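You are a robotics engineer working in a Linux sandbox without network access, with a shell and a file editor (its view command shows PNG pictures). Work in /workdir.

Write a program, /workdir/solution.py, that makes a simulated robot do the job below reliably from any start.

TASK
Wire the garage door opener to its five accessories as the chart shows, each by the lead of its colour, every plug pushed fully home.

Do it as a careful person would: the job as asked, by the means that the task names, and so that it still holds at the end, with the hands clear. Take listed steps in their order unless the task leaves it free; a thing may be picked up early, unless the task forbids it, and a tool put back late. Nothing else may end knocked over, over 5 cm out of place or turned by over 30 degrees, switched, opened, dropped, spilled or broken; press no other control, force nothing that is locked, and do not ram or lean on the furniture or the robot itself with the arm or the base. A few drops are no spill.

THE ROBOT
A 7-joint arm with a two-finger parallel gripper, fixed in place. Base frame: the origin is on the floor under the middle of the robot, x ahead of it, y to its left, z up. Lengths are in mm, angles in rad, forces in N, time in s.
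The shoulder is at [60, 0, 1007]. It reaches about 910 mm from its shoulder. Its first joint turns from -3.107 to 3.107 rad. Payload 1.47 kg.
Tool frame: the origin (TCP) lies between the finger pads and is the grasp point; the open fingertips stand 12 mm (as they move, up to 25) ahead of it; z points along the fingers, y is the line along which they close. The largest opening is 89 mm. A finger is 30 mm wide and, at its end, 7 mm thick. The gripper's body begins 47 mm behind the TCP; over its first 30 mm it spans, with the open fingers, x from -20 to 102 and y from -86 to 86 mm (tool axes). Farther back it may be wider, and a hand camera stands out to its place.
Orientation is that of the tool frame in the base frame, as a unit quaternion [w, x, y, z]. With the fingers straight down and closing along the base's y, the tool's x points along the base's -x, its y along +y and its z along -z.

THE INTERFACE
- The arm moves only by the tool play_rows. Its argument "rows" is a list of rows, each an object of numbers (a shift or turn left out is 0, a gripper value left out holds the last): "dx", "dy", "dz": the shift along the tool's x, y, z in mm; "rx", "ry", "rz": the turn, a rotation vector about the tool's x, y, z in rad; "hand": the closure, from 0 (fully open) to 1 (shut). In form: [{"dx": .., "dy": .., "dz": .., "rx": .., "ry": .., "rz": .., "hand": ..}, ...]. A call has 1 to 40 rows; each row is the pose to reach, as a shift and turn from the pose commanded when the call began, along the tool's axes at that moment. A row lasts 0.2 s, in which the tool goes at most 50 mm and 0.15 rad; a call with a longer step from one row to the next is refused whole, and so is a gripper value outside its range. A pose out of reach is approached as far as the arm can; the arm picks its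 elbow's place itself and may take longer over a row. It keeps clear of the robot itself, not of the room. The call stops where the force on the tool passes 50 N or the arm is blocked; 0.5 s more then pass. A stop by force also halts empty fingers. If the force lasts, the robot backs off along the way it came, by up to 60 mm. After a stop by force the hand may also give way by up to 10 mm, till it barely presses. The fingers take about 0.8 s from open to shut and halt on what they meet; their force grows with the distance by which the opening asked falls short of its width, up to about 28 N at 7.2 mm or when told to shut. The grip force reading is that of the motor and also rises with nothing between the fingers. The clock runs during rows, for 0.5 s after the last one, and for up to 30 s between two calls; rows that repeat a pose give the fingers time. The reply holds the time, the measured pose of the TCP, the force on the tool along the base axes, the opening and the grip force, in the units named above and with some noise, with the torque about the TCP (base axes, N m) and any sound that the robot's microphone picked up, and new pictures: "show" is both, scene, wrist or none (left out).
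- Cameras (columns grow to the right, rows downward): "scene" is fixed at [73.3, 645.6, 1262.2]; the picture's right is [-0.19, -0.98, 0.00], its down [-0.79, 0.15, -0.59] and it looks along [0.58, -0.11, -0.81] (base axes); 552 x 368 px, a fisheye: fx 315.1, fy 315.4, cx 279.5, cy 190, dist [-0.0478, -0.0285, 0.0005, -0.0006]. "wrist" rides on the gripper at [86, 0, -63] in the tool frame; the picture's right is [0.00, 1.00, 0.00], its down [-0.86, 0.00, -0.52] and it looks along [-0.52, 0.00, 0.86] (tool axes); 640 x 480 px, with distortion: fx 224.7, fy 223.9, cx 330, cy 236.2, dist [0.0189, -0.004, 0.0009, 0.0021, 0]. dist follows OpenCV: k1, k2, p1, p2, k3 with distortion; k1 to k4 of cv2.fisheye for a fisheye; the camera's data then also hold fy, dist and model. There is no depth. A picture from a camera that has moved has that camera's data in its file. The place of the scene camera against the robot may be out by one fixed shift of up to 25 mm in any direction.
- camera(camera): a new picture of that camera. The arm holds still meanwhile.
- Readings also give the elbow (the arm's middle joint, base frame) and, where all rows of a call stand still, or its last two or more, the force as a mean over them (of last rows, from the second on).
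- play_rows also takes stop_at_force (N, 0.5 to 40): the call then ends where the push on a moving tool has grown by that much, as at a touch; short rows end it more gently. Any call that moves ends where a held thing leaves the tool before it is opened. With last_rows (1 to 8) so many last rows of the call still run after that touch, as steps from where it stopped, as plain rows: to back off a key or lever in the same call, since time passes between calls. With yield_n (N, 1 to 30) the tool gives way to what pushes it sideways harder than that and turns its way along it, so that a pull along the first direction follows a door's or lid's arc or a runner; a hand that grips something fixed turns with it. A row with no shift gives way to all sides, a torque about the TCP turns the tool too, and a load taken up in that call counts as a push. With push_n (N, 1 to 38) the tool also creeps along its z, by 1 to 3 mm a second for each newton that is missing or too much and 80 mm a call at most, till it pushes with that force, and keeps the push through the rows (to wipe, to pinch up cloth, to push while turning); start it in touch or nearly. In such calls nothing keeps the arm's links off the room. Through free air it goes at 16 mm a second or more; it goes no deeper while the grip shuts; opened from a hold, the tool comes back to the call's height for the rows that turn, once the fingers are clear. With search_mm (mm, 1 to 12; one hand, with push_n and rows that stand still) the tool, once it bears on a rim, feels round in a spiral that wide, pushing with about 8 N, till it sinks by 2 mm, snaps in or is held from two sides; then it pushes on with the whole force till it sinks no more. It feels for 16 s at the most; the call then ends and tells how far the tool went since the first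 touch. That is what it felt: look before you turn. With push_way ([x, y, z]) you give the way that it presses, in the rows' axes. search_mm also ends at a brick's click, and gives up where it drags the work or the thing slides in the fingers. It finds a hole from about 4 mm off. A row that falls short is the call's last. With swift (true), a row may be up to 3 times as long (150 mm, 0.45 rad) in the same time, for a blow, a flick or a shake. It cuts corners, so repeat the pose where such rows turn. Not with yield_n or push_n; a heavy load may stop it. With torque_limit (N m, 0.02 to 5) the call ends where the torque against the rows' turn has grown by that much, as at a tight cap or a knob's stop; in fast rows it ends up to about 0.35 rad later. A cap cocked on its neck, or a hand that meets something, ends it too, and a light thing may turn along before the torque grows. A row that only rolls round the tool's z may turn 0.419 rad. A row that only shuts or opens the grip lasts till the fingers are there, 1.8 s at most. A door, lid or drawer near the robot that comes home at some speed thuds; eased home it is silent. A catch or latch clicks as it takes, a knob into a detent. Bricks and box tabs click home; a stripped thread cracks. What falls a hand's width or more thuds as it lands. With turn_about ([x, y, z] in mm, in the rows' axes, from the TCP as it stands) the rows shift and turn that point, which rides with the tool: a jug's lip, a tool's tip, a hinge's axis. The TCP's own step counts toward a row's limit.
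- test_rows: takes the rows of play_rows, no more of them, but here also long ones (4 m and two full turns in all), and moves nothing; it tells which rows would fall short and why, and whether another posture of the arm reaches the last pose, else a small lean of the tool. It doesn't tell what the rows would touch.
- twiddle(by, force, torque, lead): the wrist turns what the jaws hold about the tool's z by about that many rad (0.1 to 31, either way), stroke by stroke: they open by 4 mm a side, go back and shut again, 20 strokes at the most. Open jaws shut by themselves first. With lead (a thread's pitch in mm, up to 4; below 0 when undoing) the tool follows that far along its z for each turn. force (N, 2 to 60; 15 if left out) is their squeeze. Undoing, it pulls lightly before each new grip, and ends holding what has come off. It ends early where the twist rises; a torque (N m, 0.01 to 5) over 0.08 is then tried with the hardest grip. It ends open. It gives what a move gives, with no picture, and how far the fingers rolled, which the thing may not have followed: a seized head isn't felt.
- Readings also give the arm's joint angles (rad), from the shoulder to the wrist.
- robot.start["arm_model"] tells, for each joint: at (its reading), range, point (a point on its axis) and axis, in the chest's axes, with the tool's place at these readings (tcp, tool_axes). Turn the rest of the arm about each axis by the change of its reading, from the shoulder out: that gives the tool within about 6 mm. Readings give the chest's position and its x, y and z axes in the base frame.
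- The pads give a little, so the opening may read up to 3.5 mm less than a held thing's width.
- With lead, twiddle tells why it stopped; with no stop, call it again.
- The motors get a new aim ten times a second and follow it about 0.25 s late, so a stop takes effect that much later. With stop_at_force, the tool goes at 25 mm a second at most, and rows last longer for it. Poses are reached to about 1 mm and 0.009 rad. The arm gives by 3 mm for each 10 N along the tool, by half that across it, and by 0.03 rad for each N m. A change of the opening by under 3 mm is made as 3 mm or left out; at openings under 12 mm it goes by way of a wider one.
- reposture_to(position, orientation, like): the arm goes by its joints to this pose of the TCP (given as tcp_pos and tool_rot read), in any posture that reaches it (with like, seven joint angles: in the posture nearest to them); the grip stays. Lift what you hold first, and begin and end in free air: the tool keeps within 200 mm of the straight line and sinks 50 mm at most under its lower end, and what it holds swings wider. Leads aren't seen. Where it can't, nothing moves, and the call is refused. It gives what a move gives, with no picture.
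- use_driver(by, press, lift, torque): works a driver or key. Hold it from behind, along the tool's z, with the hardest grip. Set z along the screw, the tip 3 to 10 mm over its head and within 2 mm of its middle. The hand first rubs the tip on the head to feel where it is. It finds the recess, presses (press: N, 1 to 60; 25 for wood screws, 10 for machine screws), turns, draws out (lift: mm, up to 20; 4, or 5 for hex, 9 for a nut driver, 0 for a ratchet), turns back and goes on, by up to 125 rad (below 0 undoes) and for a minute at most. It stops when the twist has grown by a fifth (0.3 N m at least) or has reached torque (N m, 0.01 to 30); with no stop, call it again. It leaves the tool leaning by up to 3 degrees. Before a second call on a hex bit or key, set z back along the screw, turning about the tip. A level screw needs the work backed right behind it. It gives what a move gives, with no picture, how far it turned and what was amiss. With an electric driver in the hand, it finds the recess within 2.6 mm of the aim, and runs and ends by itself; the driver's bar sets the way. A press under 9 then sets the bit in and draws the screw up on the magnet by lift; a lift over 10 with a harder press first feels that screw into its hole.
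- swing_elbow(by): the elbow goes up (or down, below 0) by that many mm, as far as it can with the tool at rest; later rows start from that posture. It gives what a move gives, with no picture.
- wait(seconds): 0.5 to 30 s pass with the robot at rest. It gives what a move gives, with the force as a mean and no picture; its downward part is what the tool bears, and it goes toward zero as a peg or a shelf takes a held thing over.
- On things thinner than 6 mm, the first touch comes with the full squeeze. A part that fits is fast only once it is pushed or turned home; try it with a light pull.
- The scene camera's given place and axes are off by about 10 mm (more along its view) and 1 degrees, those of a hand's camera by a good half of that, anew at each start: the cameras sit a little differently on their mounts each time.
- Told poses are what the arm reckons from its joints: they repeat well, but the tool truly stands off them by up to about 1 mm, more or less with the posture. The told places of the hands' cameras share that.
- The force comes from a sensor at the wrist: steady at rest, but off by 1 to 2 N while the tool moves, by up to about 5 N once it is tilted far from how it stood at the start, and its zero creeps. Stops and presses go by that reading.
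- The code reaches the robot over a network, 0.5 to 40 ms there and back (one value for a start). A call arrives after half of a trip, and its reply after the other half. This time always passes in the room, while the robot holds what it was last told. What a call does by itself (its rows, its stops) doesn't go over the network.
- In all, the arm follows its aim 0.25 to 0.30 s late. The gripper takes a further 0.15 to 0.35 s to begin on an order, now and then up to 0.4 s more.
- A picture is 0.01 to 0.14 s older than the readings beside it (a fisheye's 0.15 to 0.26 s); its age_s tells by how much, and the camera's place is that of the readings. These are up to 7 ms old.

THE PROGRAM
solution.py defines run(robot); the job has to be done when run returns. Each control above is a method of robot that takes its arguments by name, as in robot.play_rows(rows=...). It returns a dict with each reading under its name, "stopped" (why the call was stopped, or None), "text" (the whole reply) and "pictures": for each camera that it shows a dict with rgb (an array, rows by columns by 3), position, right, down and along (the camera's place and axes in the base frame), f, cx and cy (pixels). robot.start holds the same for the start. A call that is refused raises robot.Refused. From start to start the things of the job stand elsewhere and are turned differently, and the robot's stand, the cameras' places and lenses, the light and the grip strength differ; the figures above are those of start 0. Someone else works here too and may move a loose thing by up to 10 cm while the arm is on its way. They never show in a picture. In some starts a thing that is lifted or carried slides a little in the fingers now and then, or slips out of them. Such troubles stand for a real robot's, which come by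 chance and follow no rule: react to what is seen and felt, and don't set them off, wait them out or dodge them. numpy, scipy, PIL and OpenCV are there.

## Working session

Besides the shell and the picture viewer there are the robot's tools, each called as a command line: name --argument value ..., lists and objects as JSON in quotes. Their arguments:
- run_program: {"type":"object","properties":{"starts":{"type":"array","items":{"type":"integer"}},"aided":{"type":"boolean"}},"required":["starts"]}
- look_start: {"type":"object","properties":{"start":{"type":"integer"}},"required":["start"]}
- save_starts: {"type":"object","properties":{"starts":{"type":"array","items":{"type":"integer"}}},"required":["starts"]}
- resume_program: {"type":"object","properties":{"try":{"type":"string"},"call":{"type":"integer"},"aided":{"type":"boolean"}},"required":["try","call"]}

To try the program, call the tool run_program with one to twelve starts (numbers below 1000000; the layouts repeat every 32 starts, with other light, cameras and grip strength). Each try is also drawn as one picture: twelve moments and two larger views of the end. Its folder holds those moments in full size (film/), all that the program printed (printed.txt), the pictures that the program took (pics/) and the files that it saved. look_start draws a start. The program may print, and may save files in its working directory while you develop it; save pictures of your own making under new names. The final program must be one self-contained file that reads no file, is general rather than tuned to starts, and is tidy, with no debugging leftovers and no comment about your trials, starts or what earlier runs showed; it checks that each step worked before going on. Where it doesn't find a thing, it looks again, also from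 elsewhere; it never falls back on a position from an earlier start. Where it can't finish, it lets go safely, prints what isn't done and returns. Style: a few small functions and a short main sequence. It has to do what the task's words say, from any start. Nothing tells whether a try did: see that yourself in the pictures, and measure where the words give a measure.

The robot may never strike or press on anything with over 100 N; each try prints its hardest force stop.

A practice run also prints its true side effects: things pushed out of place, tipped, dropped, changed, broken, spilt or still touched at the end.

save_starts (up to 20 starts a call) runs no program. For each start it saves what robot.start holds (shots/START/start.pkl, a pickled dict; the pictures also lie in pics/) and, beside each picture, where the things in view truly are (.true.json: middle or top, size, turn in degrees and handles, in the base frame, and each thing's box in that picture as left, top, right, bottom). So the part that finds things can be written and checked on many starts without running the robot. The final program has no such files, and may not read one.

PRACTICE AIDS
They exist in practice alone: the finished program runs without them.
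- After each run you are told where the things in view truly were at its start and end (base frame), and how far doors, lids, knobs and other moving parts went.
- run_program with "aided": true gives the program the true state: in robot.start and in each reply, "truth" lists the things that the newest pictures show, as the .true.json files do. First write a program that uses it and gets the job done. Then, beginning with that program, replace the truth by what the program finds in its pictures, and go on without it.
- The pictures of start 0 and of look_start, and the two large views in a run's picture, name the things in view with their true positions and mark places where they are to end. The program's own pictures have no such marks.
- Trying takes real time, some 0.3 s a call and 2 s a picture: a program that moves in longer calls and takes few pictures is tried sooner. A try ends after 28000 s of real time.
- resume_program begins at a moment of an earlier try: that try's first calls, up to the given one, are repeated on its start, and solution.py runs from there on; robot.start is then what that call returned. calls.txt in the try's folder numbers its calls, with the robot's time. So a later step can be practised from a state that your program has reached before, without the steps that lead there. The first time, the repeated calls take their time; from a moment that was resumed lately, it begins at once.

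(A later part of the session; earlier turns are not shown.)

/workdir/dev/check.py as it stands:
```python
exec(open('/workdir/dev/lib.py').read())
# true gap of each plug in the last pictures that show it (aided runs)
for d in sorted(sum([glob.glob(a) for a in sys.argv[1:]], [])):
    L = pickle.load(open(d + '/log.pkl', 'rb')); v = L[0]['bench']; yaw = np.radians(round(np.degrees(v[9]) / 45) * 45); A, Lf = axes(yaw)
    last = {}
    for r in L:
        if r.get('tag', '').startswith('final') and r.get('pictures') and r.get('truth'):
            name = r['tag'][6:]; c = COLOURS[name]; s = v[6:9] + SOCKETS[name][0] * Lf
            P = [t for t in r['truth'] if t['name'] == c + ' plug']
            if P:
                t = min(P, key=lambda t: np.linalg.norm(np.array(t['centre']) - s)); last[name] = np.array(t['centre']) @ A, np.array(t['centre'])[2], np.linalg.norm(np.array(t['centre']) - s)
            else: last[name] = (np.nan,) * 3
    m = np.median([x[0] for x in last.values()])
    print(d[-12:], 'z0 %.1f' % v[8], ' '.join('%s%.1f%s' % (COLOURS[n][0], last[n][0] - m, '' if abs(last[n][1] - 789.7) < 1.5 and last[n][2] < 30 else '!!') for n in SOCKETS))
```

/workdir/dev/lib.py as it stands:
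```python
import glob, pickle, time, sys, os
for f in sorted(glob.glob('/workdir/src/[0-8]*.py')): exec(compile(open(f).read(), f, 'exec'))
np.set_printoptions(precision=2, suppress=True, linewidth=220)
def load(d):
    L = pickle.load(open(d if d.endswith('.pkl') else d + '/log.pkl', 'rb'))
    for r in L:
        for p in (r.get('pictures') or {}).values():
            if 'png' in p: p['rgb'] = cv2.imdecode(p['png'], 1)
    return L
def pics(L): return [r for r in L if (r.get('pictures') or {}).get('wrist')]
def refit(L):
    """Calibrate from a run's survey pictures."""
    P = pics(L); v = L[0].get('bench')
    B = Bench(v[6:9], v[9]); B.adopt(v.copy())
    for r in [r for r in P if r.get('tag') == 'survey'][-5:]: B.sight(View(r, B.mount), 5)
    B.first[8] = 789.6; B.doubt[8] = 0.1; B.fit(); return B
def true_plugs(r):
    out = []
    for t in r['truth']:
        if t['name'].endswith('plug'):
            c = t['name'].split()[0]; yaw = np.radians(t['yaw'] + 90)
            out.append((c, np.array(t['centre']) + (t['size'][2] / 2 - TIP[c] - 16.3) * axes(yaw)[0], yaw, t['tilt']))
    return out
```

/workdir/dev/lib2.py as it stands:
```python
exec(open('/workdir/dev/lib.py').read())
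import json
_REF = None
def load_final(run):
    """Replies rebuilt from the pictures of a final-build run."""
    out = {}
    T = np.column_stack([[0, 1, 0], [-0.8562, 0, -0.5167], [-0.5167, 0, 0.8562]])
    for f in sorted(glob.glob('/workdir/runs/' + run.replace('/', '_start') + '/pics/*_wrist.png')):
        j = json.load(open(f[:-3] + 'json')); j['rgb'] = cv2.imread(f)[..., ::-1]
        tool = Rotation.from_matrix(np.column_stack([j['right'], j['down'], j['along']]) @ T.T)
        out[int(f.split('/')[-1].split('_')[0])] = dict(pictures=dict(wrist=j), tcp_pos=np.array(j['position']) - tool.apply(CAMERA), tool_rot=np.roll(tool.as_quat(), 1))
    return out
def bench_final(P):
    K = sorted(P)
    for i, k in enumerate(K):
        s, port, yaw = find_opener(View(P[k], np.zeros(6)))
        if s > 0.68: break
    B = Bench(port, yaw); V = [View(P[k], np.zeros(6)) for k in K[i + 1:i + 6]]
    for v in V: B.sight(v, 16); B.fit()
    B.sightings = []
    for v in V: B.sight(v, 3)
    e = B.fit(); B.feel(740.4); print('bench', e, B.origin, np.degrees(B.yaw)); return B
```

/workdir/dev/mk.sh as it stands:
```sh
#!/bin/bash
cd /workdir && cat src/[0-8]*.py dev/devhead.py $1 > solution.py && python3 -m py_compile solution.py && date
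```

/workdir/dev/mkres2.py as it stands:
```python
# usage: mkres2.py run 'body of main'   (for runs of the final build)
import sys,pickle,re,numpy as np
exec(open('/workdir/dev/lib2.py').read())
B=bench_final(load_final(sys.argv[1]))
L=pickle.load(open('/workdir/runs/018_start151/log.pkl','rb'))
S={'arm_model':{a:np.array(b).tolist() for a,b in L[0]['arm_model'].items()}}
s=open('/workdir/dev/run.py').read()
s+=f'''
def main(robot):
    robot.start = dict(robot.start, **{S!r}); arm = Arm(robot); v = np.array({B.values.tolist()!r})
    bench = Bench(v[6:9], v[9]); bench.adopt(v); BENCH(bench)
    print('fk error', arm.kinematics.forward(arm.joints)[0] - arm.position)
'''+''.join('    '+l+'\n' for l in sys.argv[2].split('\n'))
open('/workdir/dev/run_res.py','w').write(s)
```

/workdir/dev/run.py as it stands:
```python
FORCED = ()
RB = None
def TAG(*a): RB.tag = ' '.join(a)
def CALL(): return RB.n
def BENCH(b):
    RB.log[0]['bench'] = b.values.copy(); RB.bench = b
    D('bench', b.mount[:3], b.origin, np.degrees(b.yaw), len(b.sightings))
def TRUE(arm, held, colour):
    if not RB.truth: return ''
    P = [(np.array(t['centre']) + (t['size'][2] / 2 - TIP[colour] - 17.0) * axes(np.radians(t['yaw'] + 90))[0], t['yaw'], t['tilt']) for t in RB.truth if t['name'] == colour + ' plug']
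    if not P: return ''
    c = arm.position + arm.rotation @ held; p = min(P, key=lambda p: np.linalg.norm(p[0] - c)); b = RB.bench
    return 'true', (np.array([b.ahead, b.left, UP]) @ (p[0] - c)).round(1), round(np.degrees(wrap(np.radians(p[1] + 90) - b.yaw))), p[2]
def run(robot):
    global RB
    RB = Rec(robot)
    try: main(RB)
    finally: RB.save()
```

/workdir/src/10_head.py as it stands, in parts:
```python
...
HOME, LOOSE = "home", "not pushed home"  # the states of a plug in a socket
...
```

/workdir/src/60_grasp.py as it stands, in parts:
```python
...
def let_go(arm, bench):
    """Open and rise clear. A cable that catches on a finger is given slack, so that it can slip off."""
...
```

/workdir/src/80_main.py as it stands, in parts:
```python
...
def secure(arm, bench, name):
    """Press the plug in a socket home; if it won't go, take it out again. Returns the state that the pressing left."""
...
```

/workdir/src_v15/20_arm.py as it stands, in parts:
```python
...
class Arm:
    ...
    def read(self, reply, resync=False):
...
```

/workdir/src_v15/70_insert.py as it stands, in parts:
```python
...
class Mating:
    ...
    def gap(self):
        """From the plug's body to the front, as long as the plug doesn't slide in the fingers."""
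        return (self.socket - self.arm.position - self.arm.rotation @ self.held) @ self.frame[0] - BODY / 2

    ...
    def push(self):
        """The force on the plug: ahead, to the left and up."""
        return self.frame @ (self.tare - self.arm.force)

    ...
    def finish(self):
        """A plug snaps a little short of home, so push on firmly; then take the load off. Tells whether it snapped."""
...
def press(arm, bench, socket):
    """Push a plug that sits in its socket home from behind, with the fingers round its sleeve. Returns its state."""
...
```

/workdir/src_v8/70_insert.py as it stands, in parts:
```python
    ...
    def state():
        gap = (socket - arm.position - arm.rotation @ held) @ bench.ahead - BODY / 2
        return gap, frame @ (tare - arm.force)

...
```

```bash
cd /workdir && python3 dev/check.py 'runs/027*' | cut -c1-220 | head -20; python3 dev/sum.py 'runs/027_start335' | cut -c1-210 | head -60
```

```text
027_start303 z0 788.5 y0.0 b0.0 w-0.7 r-2.1 g0.7 y0.7 w-0.7 b0.0 r-2.1 g0.7
027_start335 z0 788.6 y0.4 b-0.4 w-0.4 r-1.8 g1.1 y1.1 w-0.4 b0.4 r-1.8 g1.1
027_start367 z0 791.0 y0.0 b0.0 w0.0 r-2.1 g0.0 y-0.0 w-0.7 b0.0 r-2.1 g0.7
027_start416 z0 790.4 y0.5 b-0.5 w-0.5 r-1.5 g0.5 y0.5 w0.5 b-0.5 r-1.5 g0.5
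##### runs/027_start335
feel 738.59  140 -100 0
feel 740.77 139.97 -99.96 -2.18
felt 740.37
hook yellow white #35 inf,inf 139,221,-21,119,269,-20,86,88,33,56,42,35
hook white blue #37 inf,inf 57,42,36,86,88,34,118,25,-7,143,-14,-4
hook blue red #41 inf,inf 143,-16,-5,117,24,-4, 69,-33,26, 47,-79,24
hook red green #45 inf,inf  46,-79,23, 68,-34,29, 45,-313,4, 43,-365,1
hook yellow blue #49 inf,inf 139,221,-21,120,268,-20,117,26,-4,143,-13,-2
hook white red #51 np.int64167,np.int6478 57,42,37,87,87,35, 68,-32,27, 49,-79,23
unhook white #53 57 42 57,42,38,0.99 | park at [104. -76.] | laid
unhook red #73  68 -32  69,-33,25,0.99, 59,-81,-175,0.53 | park at [112. 35.] | FLIP | laid!
unhook white #92 104 -76  96,-76,-6,0.97 | park at [65. 42.] | FLIP | cl72 e-10,0:0 s0.96 | laid
unhook red #114 112 35 107,38,54,0.92 | park at [ 68. -32.] | cl264 e-0,40:12 s0.98 | w 0.00
unhook red #129 112 35 87,10,30,0.89,129,-14,1,0.47 | park at [ 68. -32.] | FLIP | cl200 e-0,-25:0 s0.97 | w 0.00
hook blue green #142 inf,inf 144,-8,4,125,42,8, 46,-312,4, 43,-364,0
hook yellow white #146 inf,inf 139,221,-21,119,269,-19,86,87,36,61,57,36
green beam receiver #150  43,-365,2,0.96, 45,-313,3,0.92 | T-1.,0.1,-0.6,0,90 | p8.2:3,0,-1 | max13 OK | max24 OK | g0.2
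green beam receiver #188  45,-313,2,0.94 | park at [ 130. -338.] | REFUSED reposture_to it found no way there; nothing moved | laid
green beam receiver #207  119,-326,40,0.98
red backup battery #209  47,-79,18,0.99,91,31,34,1.0 | T-1.3,0.1,-0.9,0,90 | p4.6:12,-1,-2 | max13 OK | max23 OK | g0.3
red backup battery #239 98,31,54,0.89 | park at [ 90. -124.] | cl424 e0,-25:0 s0.91 | w 0.00
red backup battery #254 134,26,81,0.87 | park at [ 90. -182.] | cl472 e-30,-0:16 s0.85 | laid
red backup battery #276  89,-180,18,0.99
white wall control #278 90,89,33,0.96,71,55,56,0.92 | T-1.2,-0.5,-0.5,0,90 | p6.5:3,1,-1 | max10 OK | max27 OK | g-0.5
white wall control #309 20,72,7,0.84 | park at [ 90. 132.] | way None None
white wall control #311 20,72,7,0.84 | park at [ 90. 132.] | way None None
white wall control #313 20,72,7,0.84 | tug [66. 65.] cost 20.44 w 3.60 | tugged True
white wall control #325 86,68,-31,0.98 | park at [ 90. 147.] | cl92 e20,-0:0 s0.95 | laid
blue port 2 #347 132,106,-28,0.88,142,65,-22,0.99 | park at [90. -3.] | laid
blue port 2 #367 115,109,3,0.87,90,-3,-15,0.98 | cl88 e0,0:4 s0.84 | touch 1.58 | T0.1,-0.5,1.,0,93 | p7.5:5,1,0 | max13 OK | max22 OK | g0.3
blue port 2 #402 89,-5,-13,0.97
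green beam receiver #406  119,-326,40,0.97
red port 4 #408  89,-181,18,0.99 | FLIP | T-1.1,-0.3,0.,1,90 | p4.9:10,0,-3 | max11 OK | max26 OK | g0.4
white wall control #442  16,127,23,0.55
blue entry keypad #446 90,-4,-13,0.96 | FLIP | T0.1,-0.3,-0.4,0,90 | p6.7:6,1,-0 | max13 OK | max28 OK | g0.9
yellow beam sender #480 120,269,-20,0.99,138,221,-22,0.99 | T-0.2,-0.6,-0.4,0,90 | p7.0:4,2,-0 | max12 OK | max24 OK | g0.4
yellow beam sender #515 134,220,-43,0.99
white port 3 #517 36,97,37,0.89 | way 0.40 -0.00 | nohole | T-0.4,-0.4,5.5,0,68 | p8.3:14,1,-3 | SEARCH 9.95[-23.9 0.0 3.3] | c4 | p-2.7:38,0,-2 | c4 | p-3.6:0,-0,-0 | pressed -3.60 | port 3 -0.60 1.15 4.5
white port 3 #585 49,27,-39,0.8 | cl236 e10,-25:12 s0.72 | w 0.00
white port 3 #598 41,27,-37,0.87 | tug [120. 63.] cost 20.82 w 3.10 | tugged False
white port 3 #610 88,76,-22,0.96 | T-2.3,-0.1,3.7,0,72 | rise 6.20 | levelled 17.76 False | p5.5:5,0,-1 | max14 OK | max26 OK | g-0.9
yellow port 1 #643 134,220,-43,0.98 | T-0.5,-0.4,-0.7,0,90 | p7.5:3,1,-0 | max13 OK | max25 OK | g0.3
green port 5 #679  119,-326,39,0.99 | FLIP | T-1.2,0.2,-0.,0,90 | p6.1:4,1,-1 | max10 OK | max24 OK | g-0.1
final False
```

```bash
cd /workdir && python3 dev/sum.py 'runs/027_start303' -bad | cut -c1-210 | head -24; python3 dev/sum.py 'runs/027_start367' -bad | cut -c1-210 | head -24; python3 dev/sum.py 'runs/027_start416' -bad | cut -c1-210 | head -20; grep -h "note" runs/027*/dbg.txt | sed 's/note [0-9]*//' | cut -c1-100 | sort | uniq -c | sort -rn | head
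```

```text
##### runs/027_start303
unhook white #93 103 -76  95,-75,-6,0.95 | park at [65. 43.] | FLIP | cl72 e0,0:24 s0.82 | laid
unhook red #113 111 36 103,42,54,0.94 | park at [ 69. -33.] | cl104 e10,0:16 s0.98 | touch 4.00 | laid
red backup battery #201  46,-79,17,0.99, 83,-40,24,1.0 | T-0.8,1.4,-0.3,0,91 | p6.0:11,-1,-3 | SEARCH 3.86[-17.8 -0.1 -0.2] | max16 OK | max24 OK | g0.5
white port 3 #478 39,76,19,0.84 | FLIP | nohole | T3.4,1.8,1.6,0,88 | rise 4.45 | levelled 12.75 False | p13.1:16,1,0 | SEARCH 11.17[-25.1 -0.1 -0.0] | c4 | max15 OK | max24 OK | g4.3 | p-0.1:40,2,-2 | pressed 
final False | backup battery 0.96 -2.73 0.88
##### runs/027_start367
unhook white #91 103 -76  94,-76,-7,0.98 | park at [65. 41.] | FLIP | cl44 e0,0:0 s0.96 | laid
unhook red #109 111 35 104,39,54,0.93 | park at [ 69. -33.] | cl176 e10,-0:28 s0.99 | touch 2.60 | laid
blue port 2 #304 127,76,-25,0.85,136,53,-3,0.93 | park at [120. 3.] | REFUSED reposture_to it found no way there; nothing moved | cl412 e-50,-0:0 s1.00 | touch 2.93 | laid!
white port 3 #479 44,78,22,0.89 | FLIP | T1.8,-0.,3.3,0,72 | p12.7:14,2,-2 | SEARCH 9.37[-23.3 -0.2 2.4] | c5 | p-6.1:27,-1,1 | c6 | note 536 {'stopped in row 4': 'the held thing left the tool; the commanded po
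##### runs/027_start416
unhook white #50 117 77 151,116,39,0.96,119,75,36,0.91 | park at [128. -54.] | FLIP | cl36 e0,0:24 s0.85 | laid
unhook green #107  150 -270  150,-271,-20,0.82 | park at [ 97. -142.] | REFUSED reposture_to it found no way there; nothing moved | REFUSED reposture_to it found no way there; nothing moved | REFUSED reposture_
green beam receiver #200  159,-323,-49,0.93, 147,-268,-38,0.75 | FLIP | T2.6,-0.5,-0.6,-1,90 | p8.8:12,0,-2 | max19 OK | max27 OK | g3.1 | p-1.2:39,-1,-2 | pressed -1.18
red backup battery #277  115,-197,51,0.99, 156,-151,54,0.95 | FLIP | T0.2,0.3,-0.5,0,90 | p5.3:11,0,-3 | SEARCH 1.86[-15.8 -0.5 -0.0] | OK | max23 OK | g0.8
     39    {'heard': 'snap'}
      1    {'the tool went since the first touch': [3.1, -1.6, -0.5], 'heard': 'snap', 'stopped in row 3': '
      1    {'the tool went since the first touch': [2.1, 1.0, 0.5]}
      1    {'the tool went since the first touch': [2.0, -1.3, 3.3]}
      1    {'the tool went since the first touch': [1.9, 1.4, 1.0]}
      1    {'the tool went since the first touch': [1.2, 1.7, 3.3]}
      1    {'stopped in row 4': 'the held thing left the tool; the commanded pose is now the measured one'}
```

```bash
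cd /workdir && python3 dev/sum.py 'runs/027_start367' | tail -12 | cut -c1-700; python3 dev/sum.py 'runs/027_start335' | grep "#517" | cut -c1-900; for s in 303 335 367 416; do grep -c "snap" runs/027_start$s/dbg.txt; grep -c "'heard': 'snap'" runs/027_start$s/dbg.txt; done; CROP=120,120,520,480 python3 dev/sheet.py 0.8 5 027/335:276-345,440-445,515-612
```

```text
blue port 2 #327 122,79,-23,1.0,121,3,-19,0.99 | T0.6,0.4,-0.2,0,90 | p6.5:5,0,-2 | max9 OK | max22 OK | g0.4
blue port 2 #362 114,-5,-26,0.99
green beam receiver #366  119,-327,39,0.61
red port 4 #368  89,-159,39,0.99 | FLIP | T-0.5,0.5,-1.4,0,94 | p4.4:9,0,-2 | max9 OK | max23 OK | g-0.0
white wall control #405  26,109,177,0.64
blue entry keypad #409 115,-6,-26,0.97 | FLIP | T0.9,-0.1,-0.4,0,91 | p7.9:3,1,0 | max12 OK | max26 OK | g0.5
yellow beam sender #442 119,268,-19,0.99,138,220,-21,0.99 | T0.3,0.2,-0.8,0,90 | p7.5:7,0,-0 | max21 OK | max23 OK | g1.0
yellow beam sender #477 134,219,-45,0.99
white port 3 #479 44,78,22,0.89 | FLIP | T1.8,-0.,3.3,0,72 | p12.7:14,2,-2 | SEARCH 9.37[-23.3 -0.2 2.4] | c5 | p-6.1:27,-1,1 | c6 | note 536 {'stopped in row 4': 'the held thing left the tool; the commanded pose is now the measured one'} | p-4.9:6,1,-0 | pressed -4.90 | max20 OK | pressed -1.14 | max25 OK | g-1.2
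yellow port 1 #570 134,219,-43,0.99 | T0.3,0.5,-0.1,0,95 | rise -2.05 | p7.4:7,1,-0 | max20 OK | max24 OK | g0.4
green port 5 #605  118,-326,39,0.98 | FLIP | T-0.,0.8,-0.4,0,93 | p8.7:10,0,-1 | max23 OK | max25 OK | g-0.0
final False
white port 3 #517 36,97,37,0.89 | way 0.40 -0.00 | nohole | T-0.4,-0.4,5.5,0,68 | p8.3:14,1,-3 | SEARCH 9.95[-23.9 0.0 3.3] | c4 | p-2.7:38,0,-2 | c4 | p-3.6:0,-0,-0 | pressed -3.60 | port 3 -0.60 1.15 4.5
31
10
34
10
32
10
31
10
```

View /workdir/view/a.png

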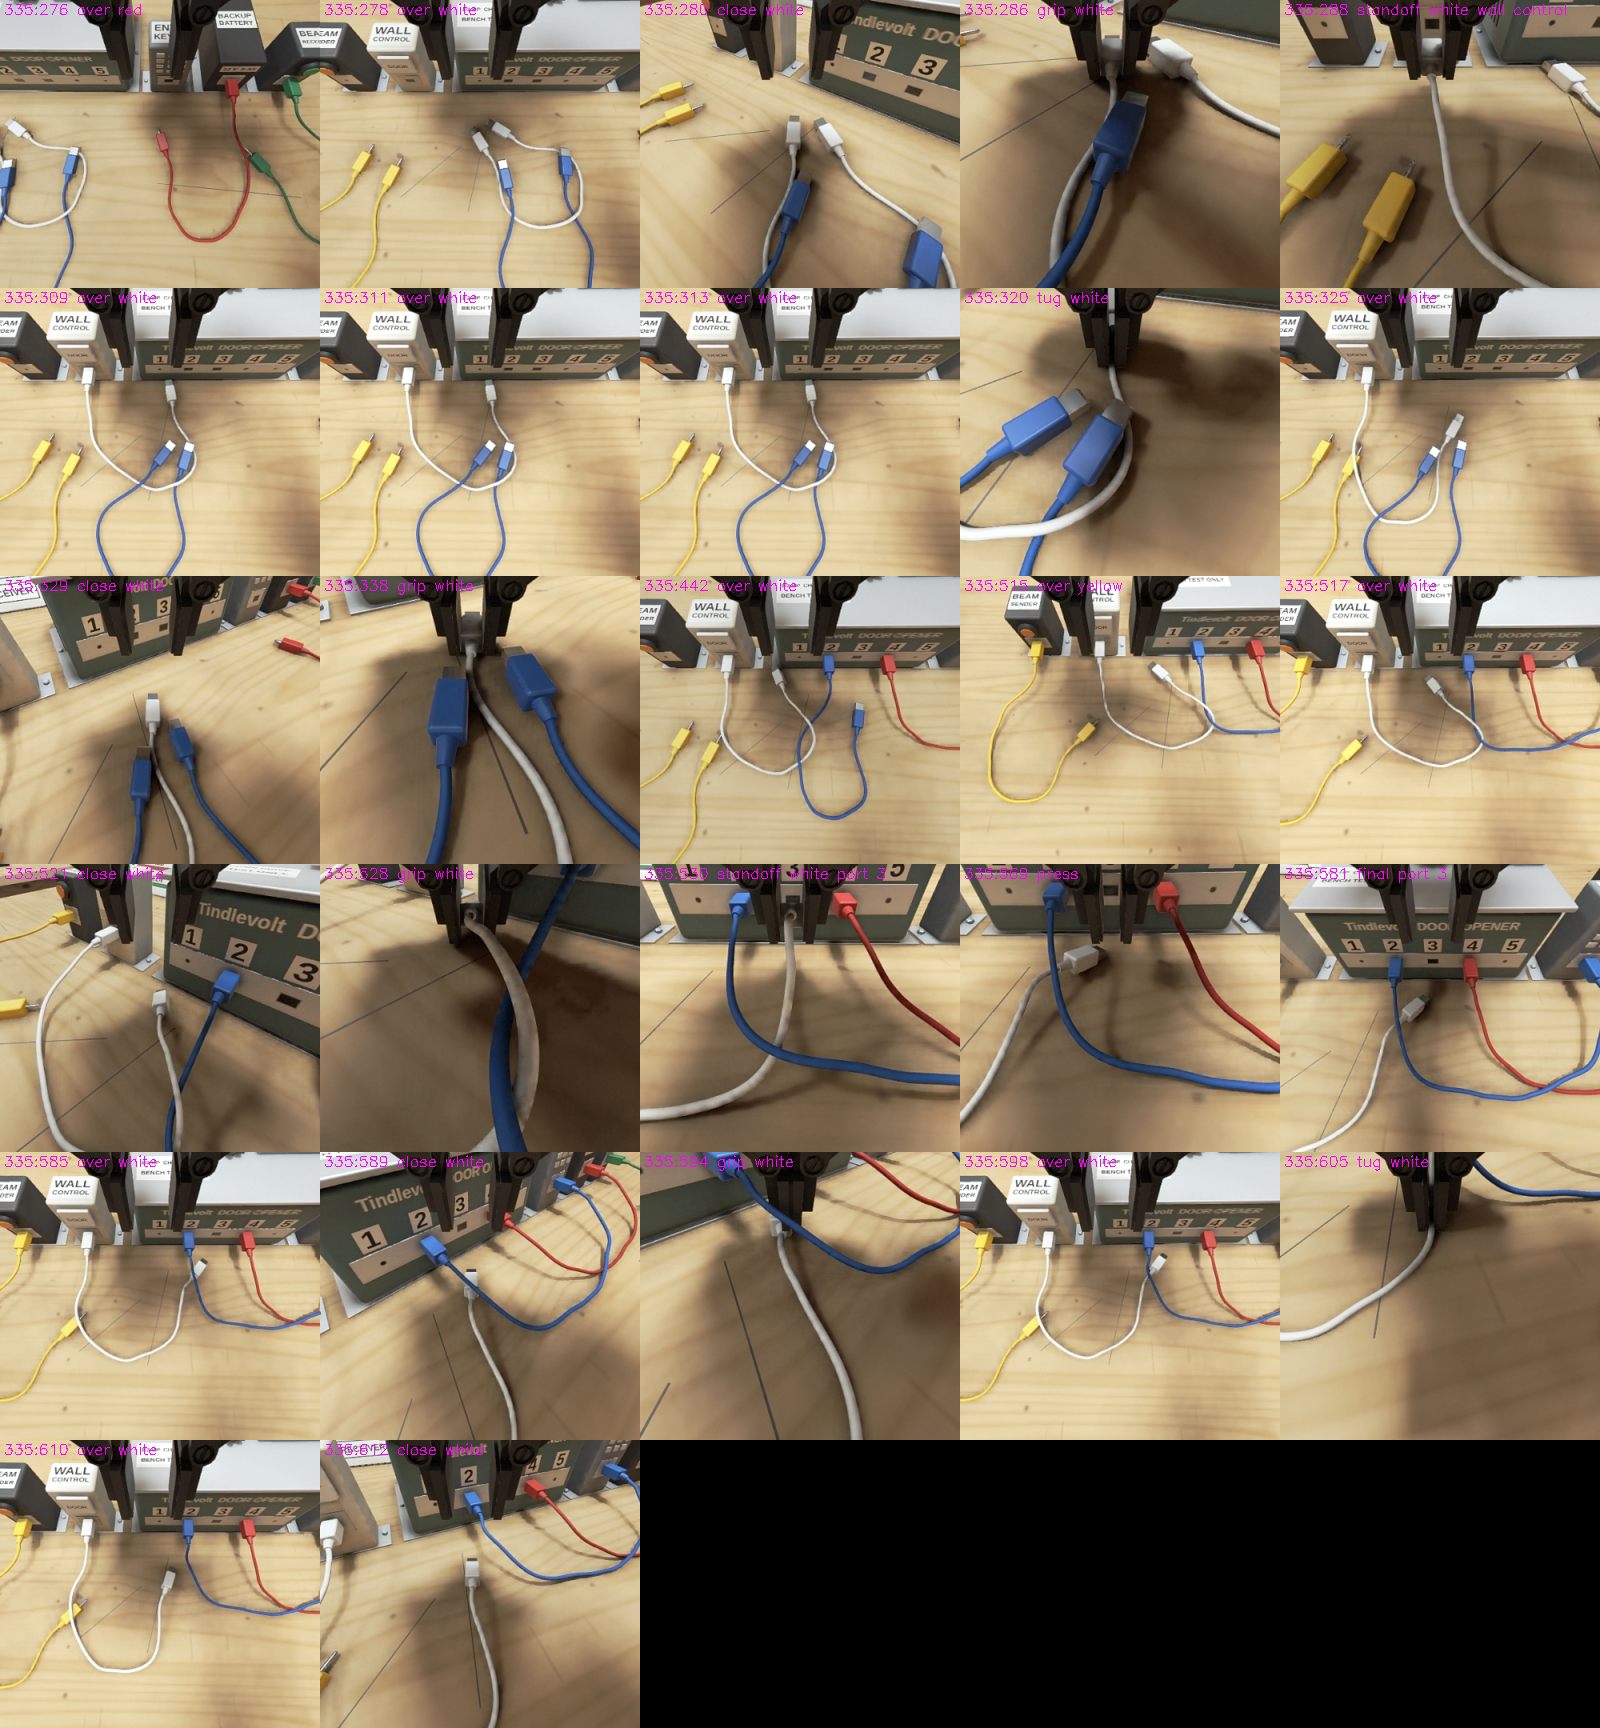

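```bash
cd /workdir && awk '$1>=600 && $1<=720 && $4=="reposture_to"' runs/026_start416/calls.txt | tr '\n' ';'; echo; python3 - <<'E'
# map picture numbers to calls: a look is a play_rows of 0.7-0.9 s after a move
import re
L=[l.split() for l in open('/workdir/runs/026_start416/calls.txt')]
T=[0]+[float(l[1]) for l in L]
print(' '.join(f"{i}:{T[i]-T[i-1]:.1f}{'R' if L[i-1][3].startswith('rep') else ''}" for i in range(600,680)))
E
```

```text
602 1228.3 s reposture_to;608 1236.3 s reposture_to;626 1282.1 s reposture_to;630 1290.2 s reposture_to;644 1324.3 s reposture_to;648 1333.0 s reposture_to;659 1362.7 s reposture_to;663 1368.9 s reposture_to;669 1381.5 s reposture_to;673 1390.5 s reposture_to;683 1411.2 s reposture_to;687 1417.3 s reposture_to;693 1428.8 s reposture_to;709 1463.5 s reposture_to;713 1473.0 s reposture_to;717 1480.7 s reposture_to;
600:0.7 601:1.1 602:3.2R 603:1.0 604:0.7 605:2.1 606:0.7 607:1.3 608:2.2R 609:1.3 610:0.7 611:1.2 612:3.9 613:2.1 614:1.0 615:0.9 616:1.0 617:2.7 618:1.6 619:2.7 620:4.8 621:2.1 622:7.4 623:1.3 624:7.5 625:1.2 626:2.4R 627:0.9 628:0.8 629:1.2 630:5.2R 631:1.3 632:0.7 633:1.5 634:3.8 635:1.8 636:0.9 637:1.0 638:0.9 639:3.5 640:1.6 641:1.5 642:7.4 643:1.2 644:7.0R 645:0.9 646:0.8 647:1.2 648:5.8R 649:1.4 650:1.1 651:4.2 652:2.4 653:0.9 654:1.8 655:2.4 656:1.6 657:6.6 658:1.4 659:5.9R 660:1.0 661:0.7 662:1.2 663:3.3R 664:0.9 665:0.8 666:2.1 667:0.7 668:1.1 669:7.0R 670:0.9 671:0.8 672:1.1 673:6.2R 674:1.4 675:0.7 676:0.9 677:3.8 678:1.0 679:0.9
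```

```bash
cd /workdir && python3 dev/mkres2.py 026/416 'filled = {n: HOME for n in SOCKETS if n != "port 5"}
for _ in range(3): fill(arm, bench, "port 5", filled)
print(filled.get("port 5"))' && bash dev/mk.sh dev/run_res.py
```

```text
bench 0.05696641385100065 [582.48 250.76 790.4 ] -0.019559278737973102
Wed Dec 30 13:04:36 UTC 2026
```

resume_program --try "026_start416" --call 600 --aided true

```text
start 416: the program ran to its end; ended at 1379 s after 92 calls; force stops 0; side effects: none; picture: runs/028_start416/film.png
truly, at the start (base frame, mm): yellow lead middle [393.0, 542.0, 743.0]; yellow plug middle [500.0, 525.0, 747.0], turned -85.0 degrees; yellow plug middle [495.0, 577.0, 747.0], turned -85.0 degrees; blue lead middle [404.0, 201.0, 743.0]; blue plug middle [510.0, 215.0, 747.0], turned -96.0 degrees; blue plug middle [504.0, 163.0, 747.0], turned -97.0 degrees; white lead middle [368.0, 283.0, 744.0]; white plug middle [466.0, 327.0, 747.0], turned -51.0 degrees; white plug middle [434.0, 367.0, 747.0], turned -51.0 degrees; red lead middle [361.0, 22.0, 744.0]; red plug middle [427.0, 101.0, 747.0], turned -55.0 degrees; red plug middle [465.0, 60.0, 747.0], turned -56.0 degrees; green lead middle [323.0, -5.0, 743.0]; green plug middle [436.0, -21.0, 748.0], turned -109.0 degrees; green plug middle [404.0, -67.0, 747.0], turned -112.0 degrees
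truly, at the end (base frame, mm): yellow lead middle [477.0, 446.0, 765.0]; yellow plug middle [572.0, 340.0, 790.0], turned -90.0 degrees; yellow plug middle [572.0, 550.0, 790.0], turned -90.0 degrees; blue lead middle [501.0, 192.0, 770.0]; blue plug middle [571.0, 295.0, 790.0], turned -89.0 degrees; blue plug middle [571.0, 60.0, 790.0], turned -90.0 degrees; white lead middle [476.0, 350.0, 763.0]; white plug middle [571.0, 250.0, 790.0], turned -90.0 degrees; white plug middle [571.0, 450.0, 790.0], turned -89.0 degrees; red lead middle [547.0, 111.0, 789.0]; red plug middle [570.0, 205.0, 790.0], turned -90.0 degrees; red plug middle [569.0, -36.0, 790.0], turned -95.0 degrees; green lead middle [517.0, 29.0, 774.0]; green plug middle [569.0, 159.0, 790.0], turned -89.0 degrees; green plug middle [572.0, -128.0, 790.0], turned -91.0 degrees
fk error [0.35 0.46 0.21]
home
```

```bash
cd /workdir && cut -c1-200 runs/028_start416/dbg.txt | head -50; CROP=100,100,540,480 python3 dev/sheet.py 0.72 5 028/416:1-92
```

```text
bench [-2.42  2.21 -1.24] [582.48 250.76 790.4 ] -0.02 0
== green port 5 call 12 [(array([  57., -288.]), -31, 0.93)]
  way 0.26 0.00 [-0.   -0.02 -0.04  2.45 -0.26  0.49 -2.42]
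  weak close view [0.48] 0.48
  clutter 164.00 entry -40.00 0.00 16.00 score 0.93
  touched 740.74 0.34
  width 15.10 27.60
  hole [ 0.   -0.61  1.43] w 14.80 F [ 0.26 -1.97  0.55] ('true', array([-1.7, -0. ,  1.4]), 0, 80)
  rise 3.70
  levelled 10.60 False
  push 10.3:1,0,-0 7.5:7,1,-2 no snap
  push  no snap
  push 4.1:6,2,-1 4.0:8,1,-3 3.9:8,1,-1 3.2:12,1,-3 3.2:11,-0,-1 2.9:14,1,-1 2.0:17,1,-3 1.9:18,0,-2 0.8:19,0,-3 0.8:19,-0,-1 0.4:22,1,-3 0.3:22,0,-2 0.2:25,0,-2 0.1:31,1,-4 0.1:31,1,-3 -0.2:34,1,-3 -
  eased -0.15 [1.46 0.8  2.73]
  caught 3.72 -3.15
  push 9.7:-0,0,0 5.3:-0,0,0 0.8:2,1,-1 0.6:6,1,-1 0.3:9,1,-1 0.2:15,1,-4 0.2:15,1,-2 0.1:18,1,-2 0.1:22,-0,-2 0.1:26,0,-3 0.1:26,0,-3 0.0:30,1,-3 0.1:29,0,-1 -0.1:34,1,-4 -0.0:34,1,-2 -0.0:36,1,-3 -0
  pressed -0.16
  eased -0.01 [ 4.78  0.11 -0.38]
```

View /workdir/view/a.png

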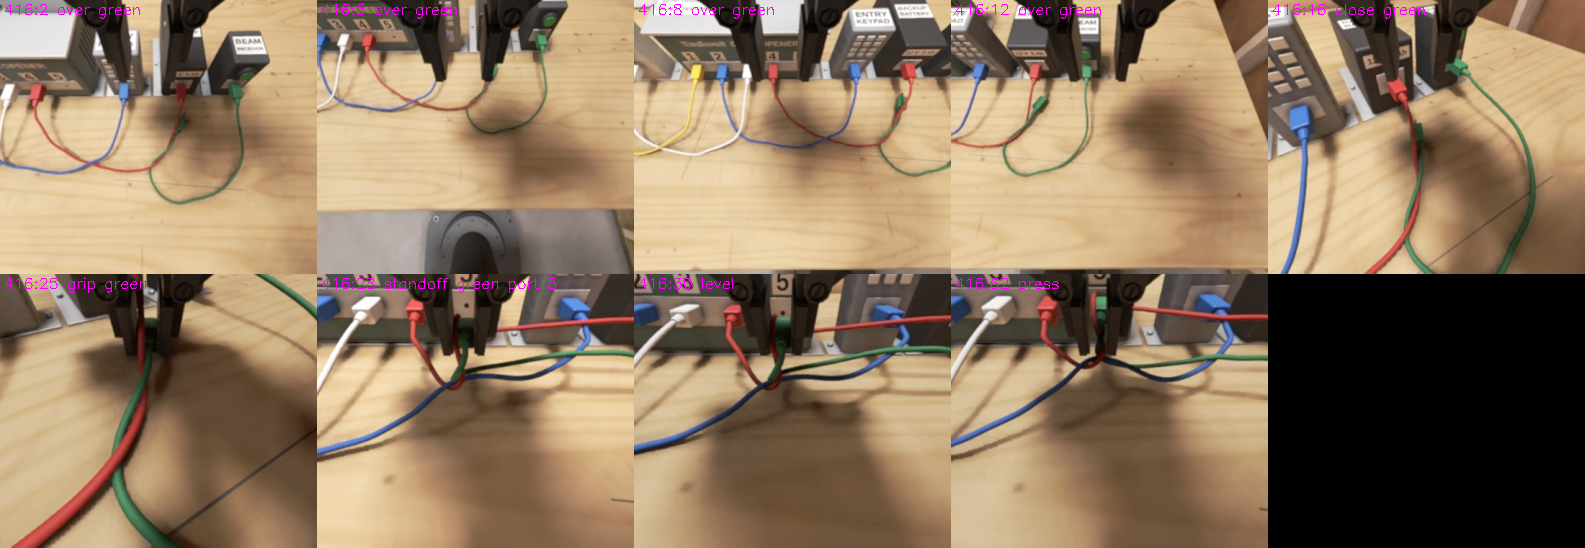

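```bash
cd /workdir && for d in runs/01[2-8]_* runs/02[357]_*; do [ -f $d/dbg.txt ] || continue; s=$(grep -c "'heard': '[^']*snap" $d/dbg.txt); p=$(grep -c "'heard': '[^']*pop" $d/dbg.txt); r=$(tail -1 $d/printed.txt | cut -c1-40); [ $((s-p)) -ne 10 ] && echo "$d snaps $s pops $p $r"; done; ls -d runs/01[2-8]_* runs/02[357]_* | wc -l; grep -h "'heard'" runs/0*/dbg.txt | grep -o "'heard': '[^']*'" | sort | uniq -c; grep -h -B2 -A1 "pressed" runs/01[5-8]*/dbg.txt runs/02[357]*/dbg.txt | grep -v "^--" | awk '{ if (length($0)>150) print substr($0,1,60) " ... " substr($0,length($0)-60); else print }' | head -70
```

```text
runs/012_start64 snaps 0 pops 0 
runs/012_start65 snaps 0 pops 0 
runs/012_start66 snaps 0 pops 0 
runs/012_start67 snaps 0 pops 0 
runs/012_start68 snaps 0 pops 0 
runs/012_start69 snaps 0 pops 0 
runs/012_start70 snaps 0 pops 0 
runs/012_start71 snaps 0 pops 0 
runs/012_start72 snaps 0 pops 0 
runs/012_start73 snaps 0 pops 0 
runs/012_start74 snaps 0 pops 0 
runs/012_start75 snaps 0 pops 0 
runs/013_start101 snaps 0 pops 0 
runs/013_start102 snaps 0 pops 0 
runs/013_start106 snaps 0 pops 0 
runs/013_start107 snaps 0 pops 0 
runs/013_start76 snaps 0 pops 0 
runs/013_start77 snaps 0 pops 0 
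runs/013_start78 snaps 0 pops 0 
runs/013_start79 snaps 0 pops 0 
runs/013_start80 snaps 0 pops 0 
runs/013_start81 snaps 0 pops 0 
runs/013_start96 snaps 0 pops 0 
runs/013_start97 snaps 0 pops 0 
runs/014_start82 snaps 0 pops 0 
runs/014_start83 snaps 0 pops 0 
runs/014_start84 snaps 0 pops 0 
runs/014_start85 snaps 0 pops 0 
runs/014_start86 snaps 0 pops 0 
runs/014_start87 snaps 0 pops 0 
runs/014_start88 snaps 0 pops 0 
runs/014_start89 snaps 0 pops 0 
runs/014_start90 snaps 0 pops 0 
runs/014_start91 snaps 0 pops 0 
runs/014_start92 snaps 0 pops 0 
runs/014_start93 snaps 0 pops 0 
runs/016_start147 snaps 9 pops 0 Not done: port 4 (not pushed home)
runs/017_start147 snaps 4 pops 3 {'backup battery': 'home', 'port 4': 'ho
runs/025_start303 snaps 9 pops 0 Not done: port 3 (empty)
101
      7 'heard': 'pop'
    933 'heard': 'snap'
     11 'heard': 'thud'
check port 3 0.83 [ 3.77 -0.42]
  push 9.9:0,0,0 5.1:0,-0,0 0.2:1,0,-0 -0.2:10,2,-3 -0.6:11, ... .3:37,-0,-2 -1.4:39,-0,-4 -1.4:37,-1,-2 -1.3:40,-0,-6 no snap
  pressed -1.30
  note 641 {'stopped in row 14': 'the held thing left the tool; the commanded pose is now the measured one'}
  note 593 {'stopped in row 3': 'the arm was blocked (hand on something outside); the commanded pose is now the measured one'}
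  push 9.7:-0,-0,-0 4.8:0,-0,0 -0.1:1,0,0 -0.7:8,1,-2 -0.8:1 ... -3 -0.7:5,1,-1 -0.9:10,1,-3 -0.9:10,1,-1 -0.9:16,0,-3 no snap
  pressed -0.93
  eased -0.73 [ 7.56  0.19 -0.67]
check port 3 0.65 [1.98 1.15]
  push 9.9:0,0,0 4.8:0,-0,0 0.3:1,0,0 -0.8:9,2,-4 -0.8:9,2,- ... 1.1:38,1,-3 -1.1:39,-0,-4 -0.9:36,-1,-1 -0.9:40,-1,-5 no snap
  pressed -0.90
  eased -0.42 [2.79 0.64 0.65]
  note 308 {'stopped in row 4': 'the arm was blocked (hand on something outside); the commanded pose is now the measured one'}
  push 10.2:0,0,-0 5.5:0,0,-0 5.2:9,1,-2 5.0:14,1,-2 4.9:18, ... ,1,-2 4.1:12,2,-3 4.1:12,0,-2 4.1:16,1,-2 4.1:17,1,-3 no snap
  pressed 4.13
  eased 4.69 [3.71 0.3  0.75]
  caught 4.47 -0.68
  push 10.1:0,-0,0 5.1:0,-0,-0 3.3:7,-0,-2 3.2:12,0,-3 3.2:1 ... -0,-0 2.5:33,1,-2 2.6:38,0,-4 2.6:36,0,-1 2.4:42,0,-4 no snap
  pressed 2.44
  eased 2.89 [ 4.26  1.88 -1.89]
  note 875 {'heard': 'snap'}
  push 10.3:0,0,0 5.1:0,0,-0 3.4:6,1,-2 3.2:11,1,-3 3.2:12,0 ... 31,1,-2 2.9:30,0,-1 2.9:35,1,-2 2.8:35,1,-1 -1.6:33,1,-4 SNAP
  pressed -1.60
  more -1.70 [35.94  1.4  -5.61]
check port 3 0.79 [4.09 0.36]
  push 9.8:-1,-0,-0 5.0:0,-1,-0 -0.1:-0,-1,0 -1.2:9,1,-4 -1. ... .6:37,-1,-3 -1.6:38,-0,-5 -1.6:36,-1,-2 -1.7:39,-0,-6 no snap
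  pressed -1.65
  eased -1.30 [ 4.   -0.82 -0.1 ]
  caught 2.51 -3.94
  push 10.5:2,0,-0 9.3:8,1,-1 9.1:11,1,-0 8.9:14,1,-1 8.9:20 ... ,2,-2 8.8:34,2,-3 8.8:33,2,-2 8.8:37,1,-2 8.7:40,2,-3 no snap
  pressed 8.73
  eased 9.24 [ 3.25  0.28 -0.79]
check port 1 0.98 [9.97 1.54]
  push 10.0:2,0,0 9.2:8,1,-0 8.3:12,2,-1 6.8:14,2,-1 6.8:18, ... ,2,-3 6.8:34,1,-2 6.8:37,2,-2 6.8:37,1,-2 6.7:41,1,-2 no snap
  pressed 6.71
  eased 5.69 [ 4.36  1.46 -1.22]
  note 616 {'heard': 'snap'}
  push 10.2:0,-0,-0 6.0:2,0,0 5.7:7,1,-1 5.3:11,1,-1 5.2:15,2,-2 5.1:19,2,-3 5.1:19,2,-2 -1.0:15,1,-1 SNAP
  pressed -0.97
  more -1.04 [14.78  1.69 -1.75]
check wall control 0.87 [ 3.57 -0.2 ]
  push 10.0:0,0,-0 4.8:-0,0,0 0.2:-0,-0,-0 -0.3:9,2,-3 -0.3: ... 3 -0.5:34,1,-1 -0.6:38,3,-3 -0.6:36,0,-1 -0.6:41,2,-3 no snap
  pressed -0.61
  eased -0.03 [ 2.41 -0.3   0.12]
  caught 2.88 -2.41
  push 10.3:0,0,0 5.1:0,0,0 0.1:0,0,-0 -4.4:0,0,0 no snap
  pressed -4.40
  eased -2.98 [0.08 0.16 0.18]
check port 4 0.99 [13.19 -2.78]
  push 10.0:-0,-0,0 5.0:0,-0,0 0.5:-0,-0,0 -4.7:0,0,-0 no snap
  pressed -4.72
  eased -3.90 [-0.01  0.14  0.05]
check port 4 0.99 [12.68 -3.2 ]
  push 10.0:0,0,0 5.1:0,-0,0 0.5:0,0,0 -4.5:0,-0,-0 no snap
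  pressed -4.53
  eased -4.46 [ 0.13 -0.02  0.  ]
check port 4 1.00 [13.75 -3.32]
  push 10.3:0,0,0 5.6:0,0,0 -0.2:0,0,0 -4.8:0,-0,0 no snap
  pressed -4.76
  eased -4.75 [ 0.2   0.04 -0.02]
check port 4 0.99 [11.55 -2.51]
  push 9.3:-0,0,0 4.9:-0,0,0 0.0:-0,0,0 -5.4:0,0,-0 no snap
  pressed -5.37
  eased -4.77 [-0.02  0.08  0.04]
  push 10.4:0,0,0 5.6:-0,0,0 0.5:-0,0,-0 -4.6:0,0,0 no snap
  pressed -4.63
  eased -4.63 [ 0.05  0.11 -0.01]
check port 3 0.81 [4.16 0.38]
  push 10.5:0,-0,0 5.5:0,-0,0 0.1:0,-0,-0 -0.8:10,1,-4 -0.7: ... 4 -1.2:35,0,-2 -1.1:38,1,-3 -1.1:38,0,-1 -1.1:40,0,-4 no snap
  pressed -1.12
```

```bash
cd /workdir && grep -n "^def press(" -A22 src/70_insert.py | cut -c1-170; grep -n "^def insert(" -A45 src/70_insert.py | cut -c1-170; grep -n "^def secure" -A40 src/80_main.py | cut -c1-170
```

```text
89:def press(arm, bench, socket):
90-    """Push a plug that sits in its socket home from behind, with the fingers round its sleeve. Returns its state."""
91-    position, rotation = press_pose(bench, socket)
92-    held = FINGER_EDGE + rotation.T @ (BODY / 2 * bench.ahead + 2 * UP)
93-    if not any(arm.move(position, rotation, opening=OPENING, step=10, stop_at_force=6) for _ in range(2)):
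94-        D('  press blocked')  #D
95-        return LOOSE
96-    arm.move(opening=SLEEVE, rest=2)
97-    TAG('press'); SHOW(arm)  #D
98-    mating = Mating(arm, bench, socket, held, 15)
99-    mating.advance(39, -3)
100-    D('  pressed', mating.gap)  #D
101-    firm, gap = mating.push[0] > 20, mating.gap
102-    return HOME if mating.finish() or firm and gap < 0.3 else LOOSE
103-
104-
105-def rear_rise(view, bench, centre):
106-    """How much higher than expected the lower rear edge of a held plug shows against the bright bench."""
107-    rises, sides = np.arange(14, -12, -0.25), np.linspace(3.5, 6, 6)
108-    column = centre - BODY / 2 * bench.ahead + (rises[:, None, None] - THICK / 2) * UP
109-    left, right = (np.median(view.sample(view.grey, column + side * sides[:, None] * bench.left), 1)
110-                   for side in (1, -1))
111-    light = np.minimum(left, right)
130:def insert(arm, bench, name, held):
131-    """Push the plug that is held before a socket into it. Returns its state there, or None if it didn't go in."""
132-    socket, tip = bench.sockets[name], TIP[COLOURS[name]]
133-    colour = COLOURS[name]; TAG('standoff', colour, name)  #D
134-    view = arm.look(bench.mount)
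135-    hole = find_hole(view, name, socket, bench.yaw, 3)
136-    D('  hole', None if hole is None else bench.locate(hole) - bench.locate(socket), 'w', arm.width, 'F', arm.force, TRUE(arm, held, colour))  #D
137-    if hole is not None:
138-        socket = socket + (hole - socket) @ bench.left * bench.left
139-    held = level_plug(arm, bench, view, held)
140-    if held is None:
141-        return None
142-    mating = Mating(arm, bench, socket, held, tip + 3)
143-    mating.advance(11, tip - 3)
144-    mating.advance(2, 6)
145-    if not mating.snapped and mating.push[0] < 1.5:  # it has met nothing, so it has slid back in the fingers
146-        return None
147-    if not mating.snapped and mating.gap > tip - 3:
148-        mating.search()
149-        if not mating.snapped and (mating.offset > 3.5 or mating.gap > tip - 2 and not mating.caught()):
150-            return None
151-    mating.advance(LIMIT(36), -3)
152-    snapped = mating.finish()
153-    if snapped and mating.gap < 1.7:
154-        return HOME
155-    if not snapped and not mating.caught():
156-        return None
157-    arm.move(opening=OPENING, rest=1)  # out of the grip, a cocked plug comes straight
158-    state = press(arm, bench, socket)
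159-    return HOME if snapped else state
245:def secure(arm, bench, name):
246-    """Press the plug in a socket home; if it won't go, take it out again. Returns the state that the pressing left."""
247-    position, rotation = press_pose(bench, bench.sockets[name])
248-    poses = [(position + 90 * UP - 20 * bench.ahead, rotation), (position + 15 * bench.ahead, rotation)]
249-    for _ in range(2):
250-        if arm.prepare(poses, bench.level + CLEAR):
251-            arm.move(opening=OPENING)
252-            state = press(arm, bench, bench.sockets[name])
253-            let_go(arm, bench)
254-            if state == HOME:
255-                return HOME
256-    withdraw(arm, bench, name)
257-    return LOOSE
258-
259-
260-def check(arm, bench, name, filled, doubt=False):
261-    """Look at a socket, secure its plug if that is doubtful, and bring filled up to date."""
262-    gap = inspect(arm, bench, name)
263-    if gap is not None and (doubt or gap > 3.3 or filled.get(name) != HOME):
264-        filled[name] = secure(arm, bench, name)
265-        gap = inspect(arm, bench, name)
266-    if gap is None:
267-        filled.pop(name, None)
268-
269-
270-def wire(arm, bench, filled):
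271-    """Part hooked leads, then go through all sockets and check them, till all plugs are home."""
272-    colours = list(LANES)
273-    for pair in [*zip(colours, colours[1:]), *zip(colours, colours[2:])]:
274-        unhook(arm, bench, pair)
275-    _, (_, depth) = find_crossings(arm, bench, ("yellow", "white"))
276-    if depth < 130:  # a loose lead that lies close behind the white plug would be carried along with it
277-        fill(arm, bench, "beam sender", filled)
278-    for _ in range(4):
279-        for name in ORDER:
280-            fill(arm, bench, name, filled)
281-        popped, arm.sounds = "pop" in arm.sounds, []
282-        D('== final', popped)  #D
283-        for name in sorted(SOCKETS, key=SOCKETS.get):
284-            check(arm, bench, name, filled, popped)
285-        if all(filled.get(name) == HOME for name in SOCKETS) and "pop" not in arm.sounds:
```

```bash
cd /workdir && python3 - <<'E'
def sub(p,old,new):
    s=open(p).read(); assert s.count(old)==1,(p,old); open(p,'w').write(s.replace(old,new))
sub('src/70_insert.py','''def press(arm, bench, socket):
    """Push a plug that sits in its socket home from behind, with the fingers round its sleeve. Returns its state."""
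''','''def press(arm, bench, socket, state):
    """Push a plug that sits in its socket home from behind, with the fingers round its sleeve. Returns its new state.

    A loose plug has to snap. One that has snapped before only has to stand firm, with no gap.
    """
''')
sub('src/70_insert.py','''    firm, gap = mating.push[0] > 20, mating.gap
    return HOME if mating.finish() or firm and gap < 0.3 else LOOSE
''','''    firm = mating.push[0] > 20 and mating.gap < 0.3
    return HOME if mating.finish() or firm and state == HOME else LOOSE
''')
sub('src/70_insert.py','''    state = press(arm, bench, socket)
''','''    state = press(arm, bench, socket, LOOSE)
''')
sub('src/80_main.py','def secure(arm, bench, name):','def secure(arm, bench, name, state):')
sub('src/80_main.py','''            state = press(arm, bench, bench.sockets[name])
            let_go(arm, bench)
            if state == HOME:
''','''            pressed = press(arm, bench, bench.sockets[name], state)
            let_go(arm, bench)
            if pressed == HOME:
''')
sub('src/80_main.py','secure(arm, bench, name)\n','secure(arm, bench, name, filled.get(name))\n')
E
bash dev/mk.sh dev/run.py >/dev/null; python3 dev/mkres2.py 026/416 'filled = {n: HOME for n in SOCKETS if n != "port 5"}
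for _ in range(3):
    for name in ORDER: fill(arm, bench, name, filled)
    popped, arm.sounds = "pop" in arm.sounds, []
    for name in sorted(SOCKETS, key=SOCKETS.get): check(arm, bench, name, filled, popped)
    if all(filled.get(name) == HOME for name in SOCKETS): break
print(filled)' && bash dev/mk.sh dev/run_res.py
```

```text
bench 0.05696641385100065 [582.48 250.76 790.4 ] -0.019559278737973102
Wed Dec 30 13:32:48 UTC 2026
```

resume_program --try "026_start416" --call 600 --aided true

```text
start 416: the program ran to its end; ended at 1444 s after 123 calls; force stops 0; side effects: none; picture: runs/029_start416/film.png
truly, at the start (base frame, mm): yellow lead middle [393.0, 542.0, 743.0]; yellow plug middle [500.0, 525.0, 747.0], turned -85.0 degrees; yellow plug middle [495.0, 577.0, 747.0], turned -85.0 degrees; blue lead middle [404.0, 201.0, 743.0]; blue plug middle [510.0, 215.0, 747.0], turned -96.0 degrees; blue plug middle [504.0, 163.0, 747.0], turned -97.0 degrees; white lead middle [368.0, 283.0, 744.0]; white plug middle [466.0, 327.0, 747.0], turned -51.0 degrees; white plug middle [434.0, 367.0, 747.0], turned -51.0 degrees; red lead middle [361.0, 22.0, 744.0]; red plug middle [427.0, 101.0, 747.0], turned -55.0 degrees; red plug middle [465.0, 60.0, 747.0], turned -56.0 degrees; green lead middle [323.0, -5.0, 743.0]; green plug middle [436.0, -21.0, 748.0], turned -109.0 degrees; green plug middle [404.0, -67.0, 747.0], turned -112.0 degrees
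truly, at the end (base frame, mm): yellow lead middle [477.0, 446.0, 765.0]; yellow plug middle [572.0, 340.0, 790.0], turned -90.0 degrees; yellow plug middle [572.0, 550.0, 790.0], turned -90.0 degrees; blue lead middle [483.0, 178.0, 761.0]; blue plug middle [571.0, 295.0, 790.0], turned -89.0 degrees; blue plug middle [571.0, 60.0, 790.0], turned -91.0 degrees; white lead middle [476.0, 350.0, 763.0]; white plug middle [571.0, 250.0, 790.0], turned -90.0 degrees; white plug middle [571.0, 450.0, 790.0], turned -89.0 degrees; red lead middle [492.0, 70.0, 760.0]; red plug middle [570.0, 204.0, 790.0], turned -89.0 degrees; red plug middle [569.0, -37.0, 790.0], turned -92.0 degrees; green lead middle [499.0, 20.0, 763.0]; green plug middle [572.0, 160.0, 790.0], turned -90.0 degrees; green plug middle [572.0, -128.0, 790.0], turned -91.0 degrees; wiring chart middle [889.0, 623.0, 873.0], turned -85.0 degrees
fk error [0.35 0.46 0.21]
{'port 1': 'home', 'port 2': 'home', 'port 3': 'home', 'port 4': 'home', 'beam sender': 'home', 'wall control': 'home', 'entry keypad': 'home', 'backup battery': 'home', 'beam receiver': 'home', 'port 5': 'home'}
```

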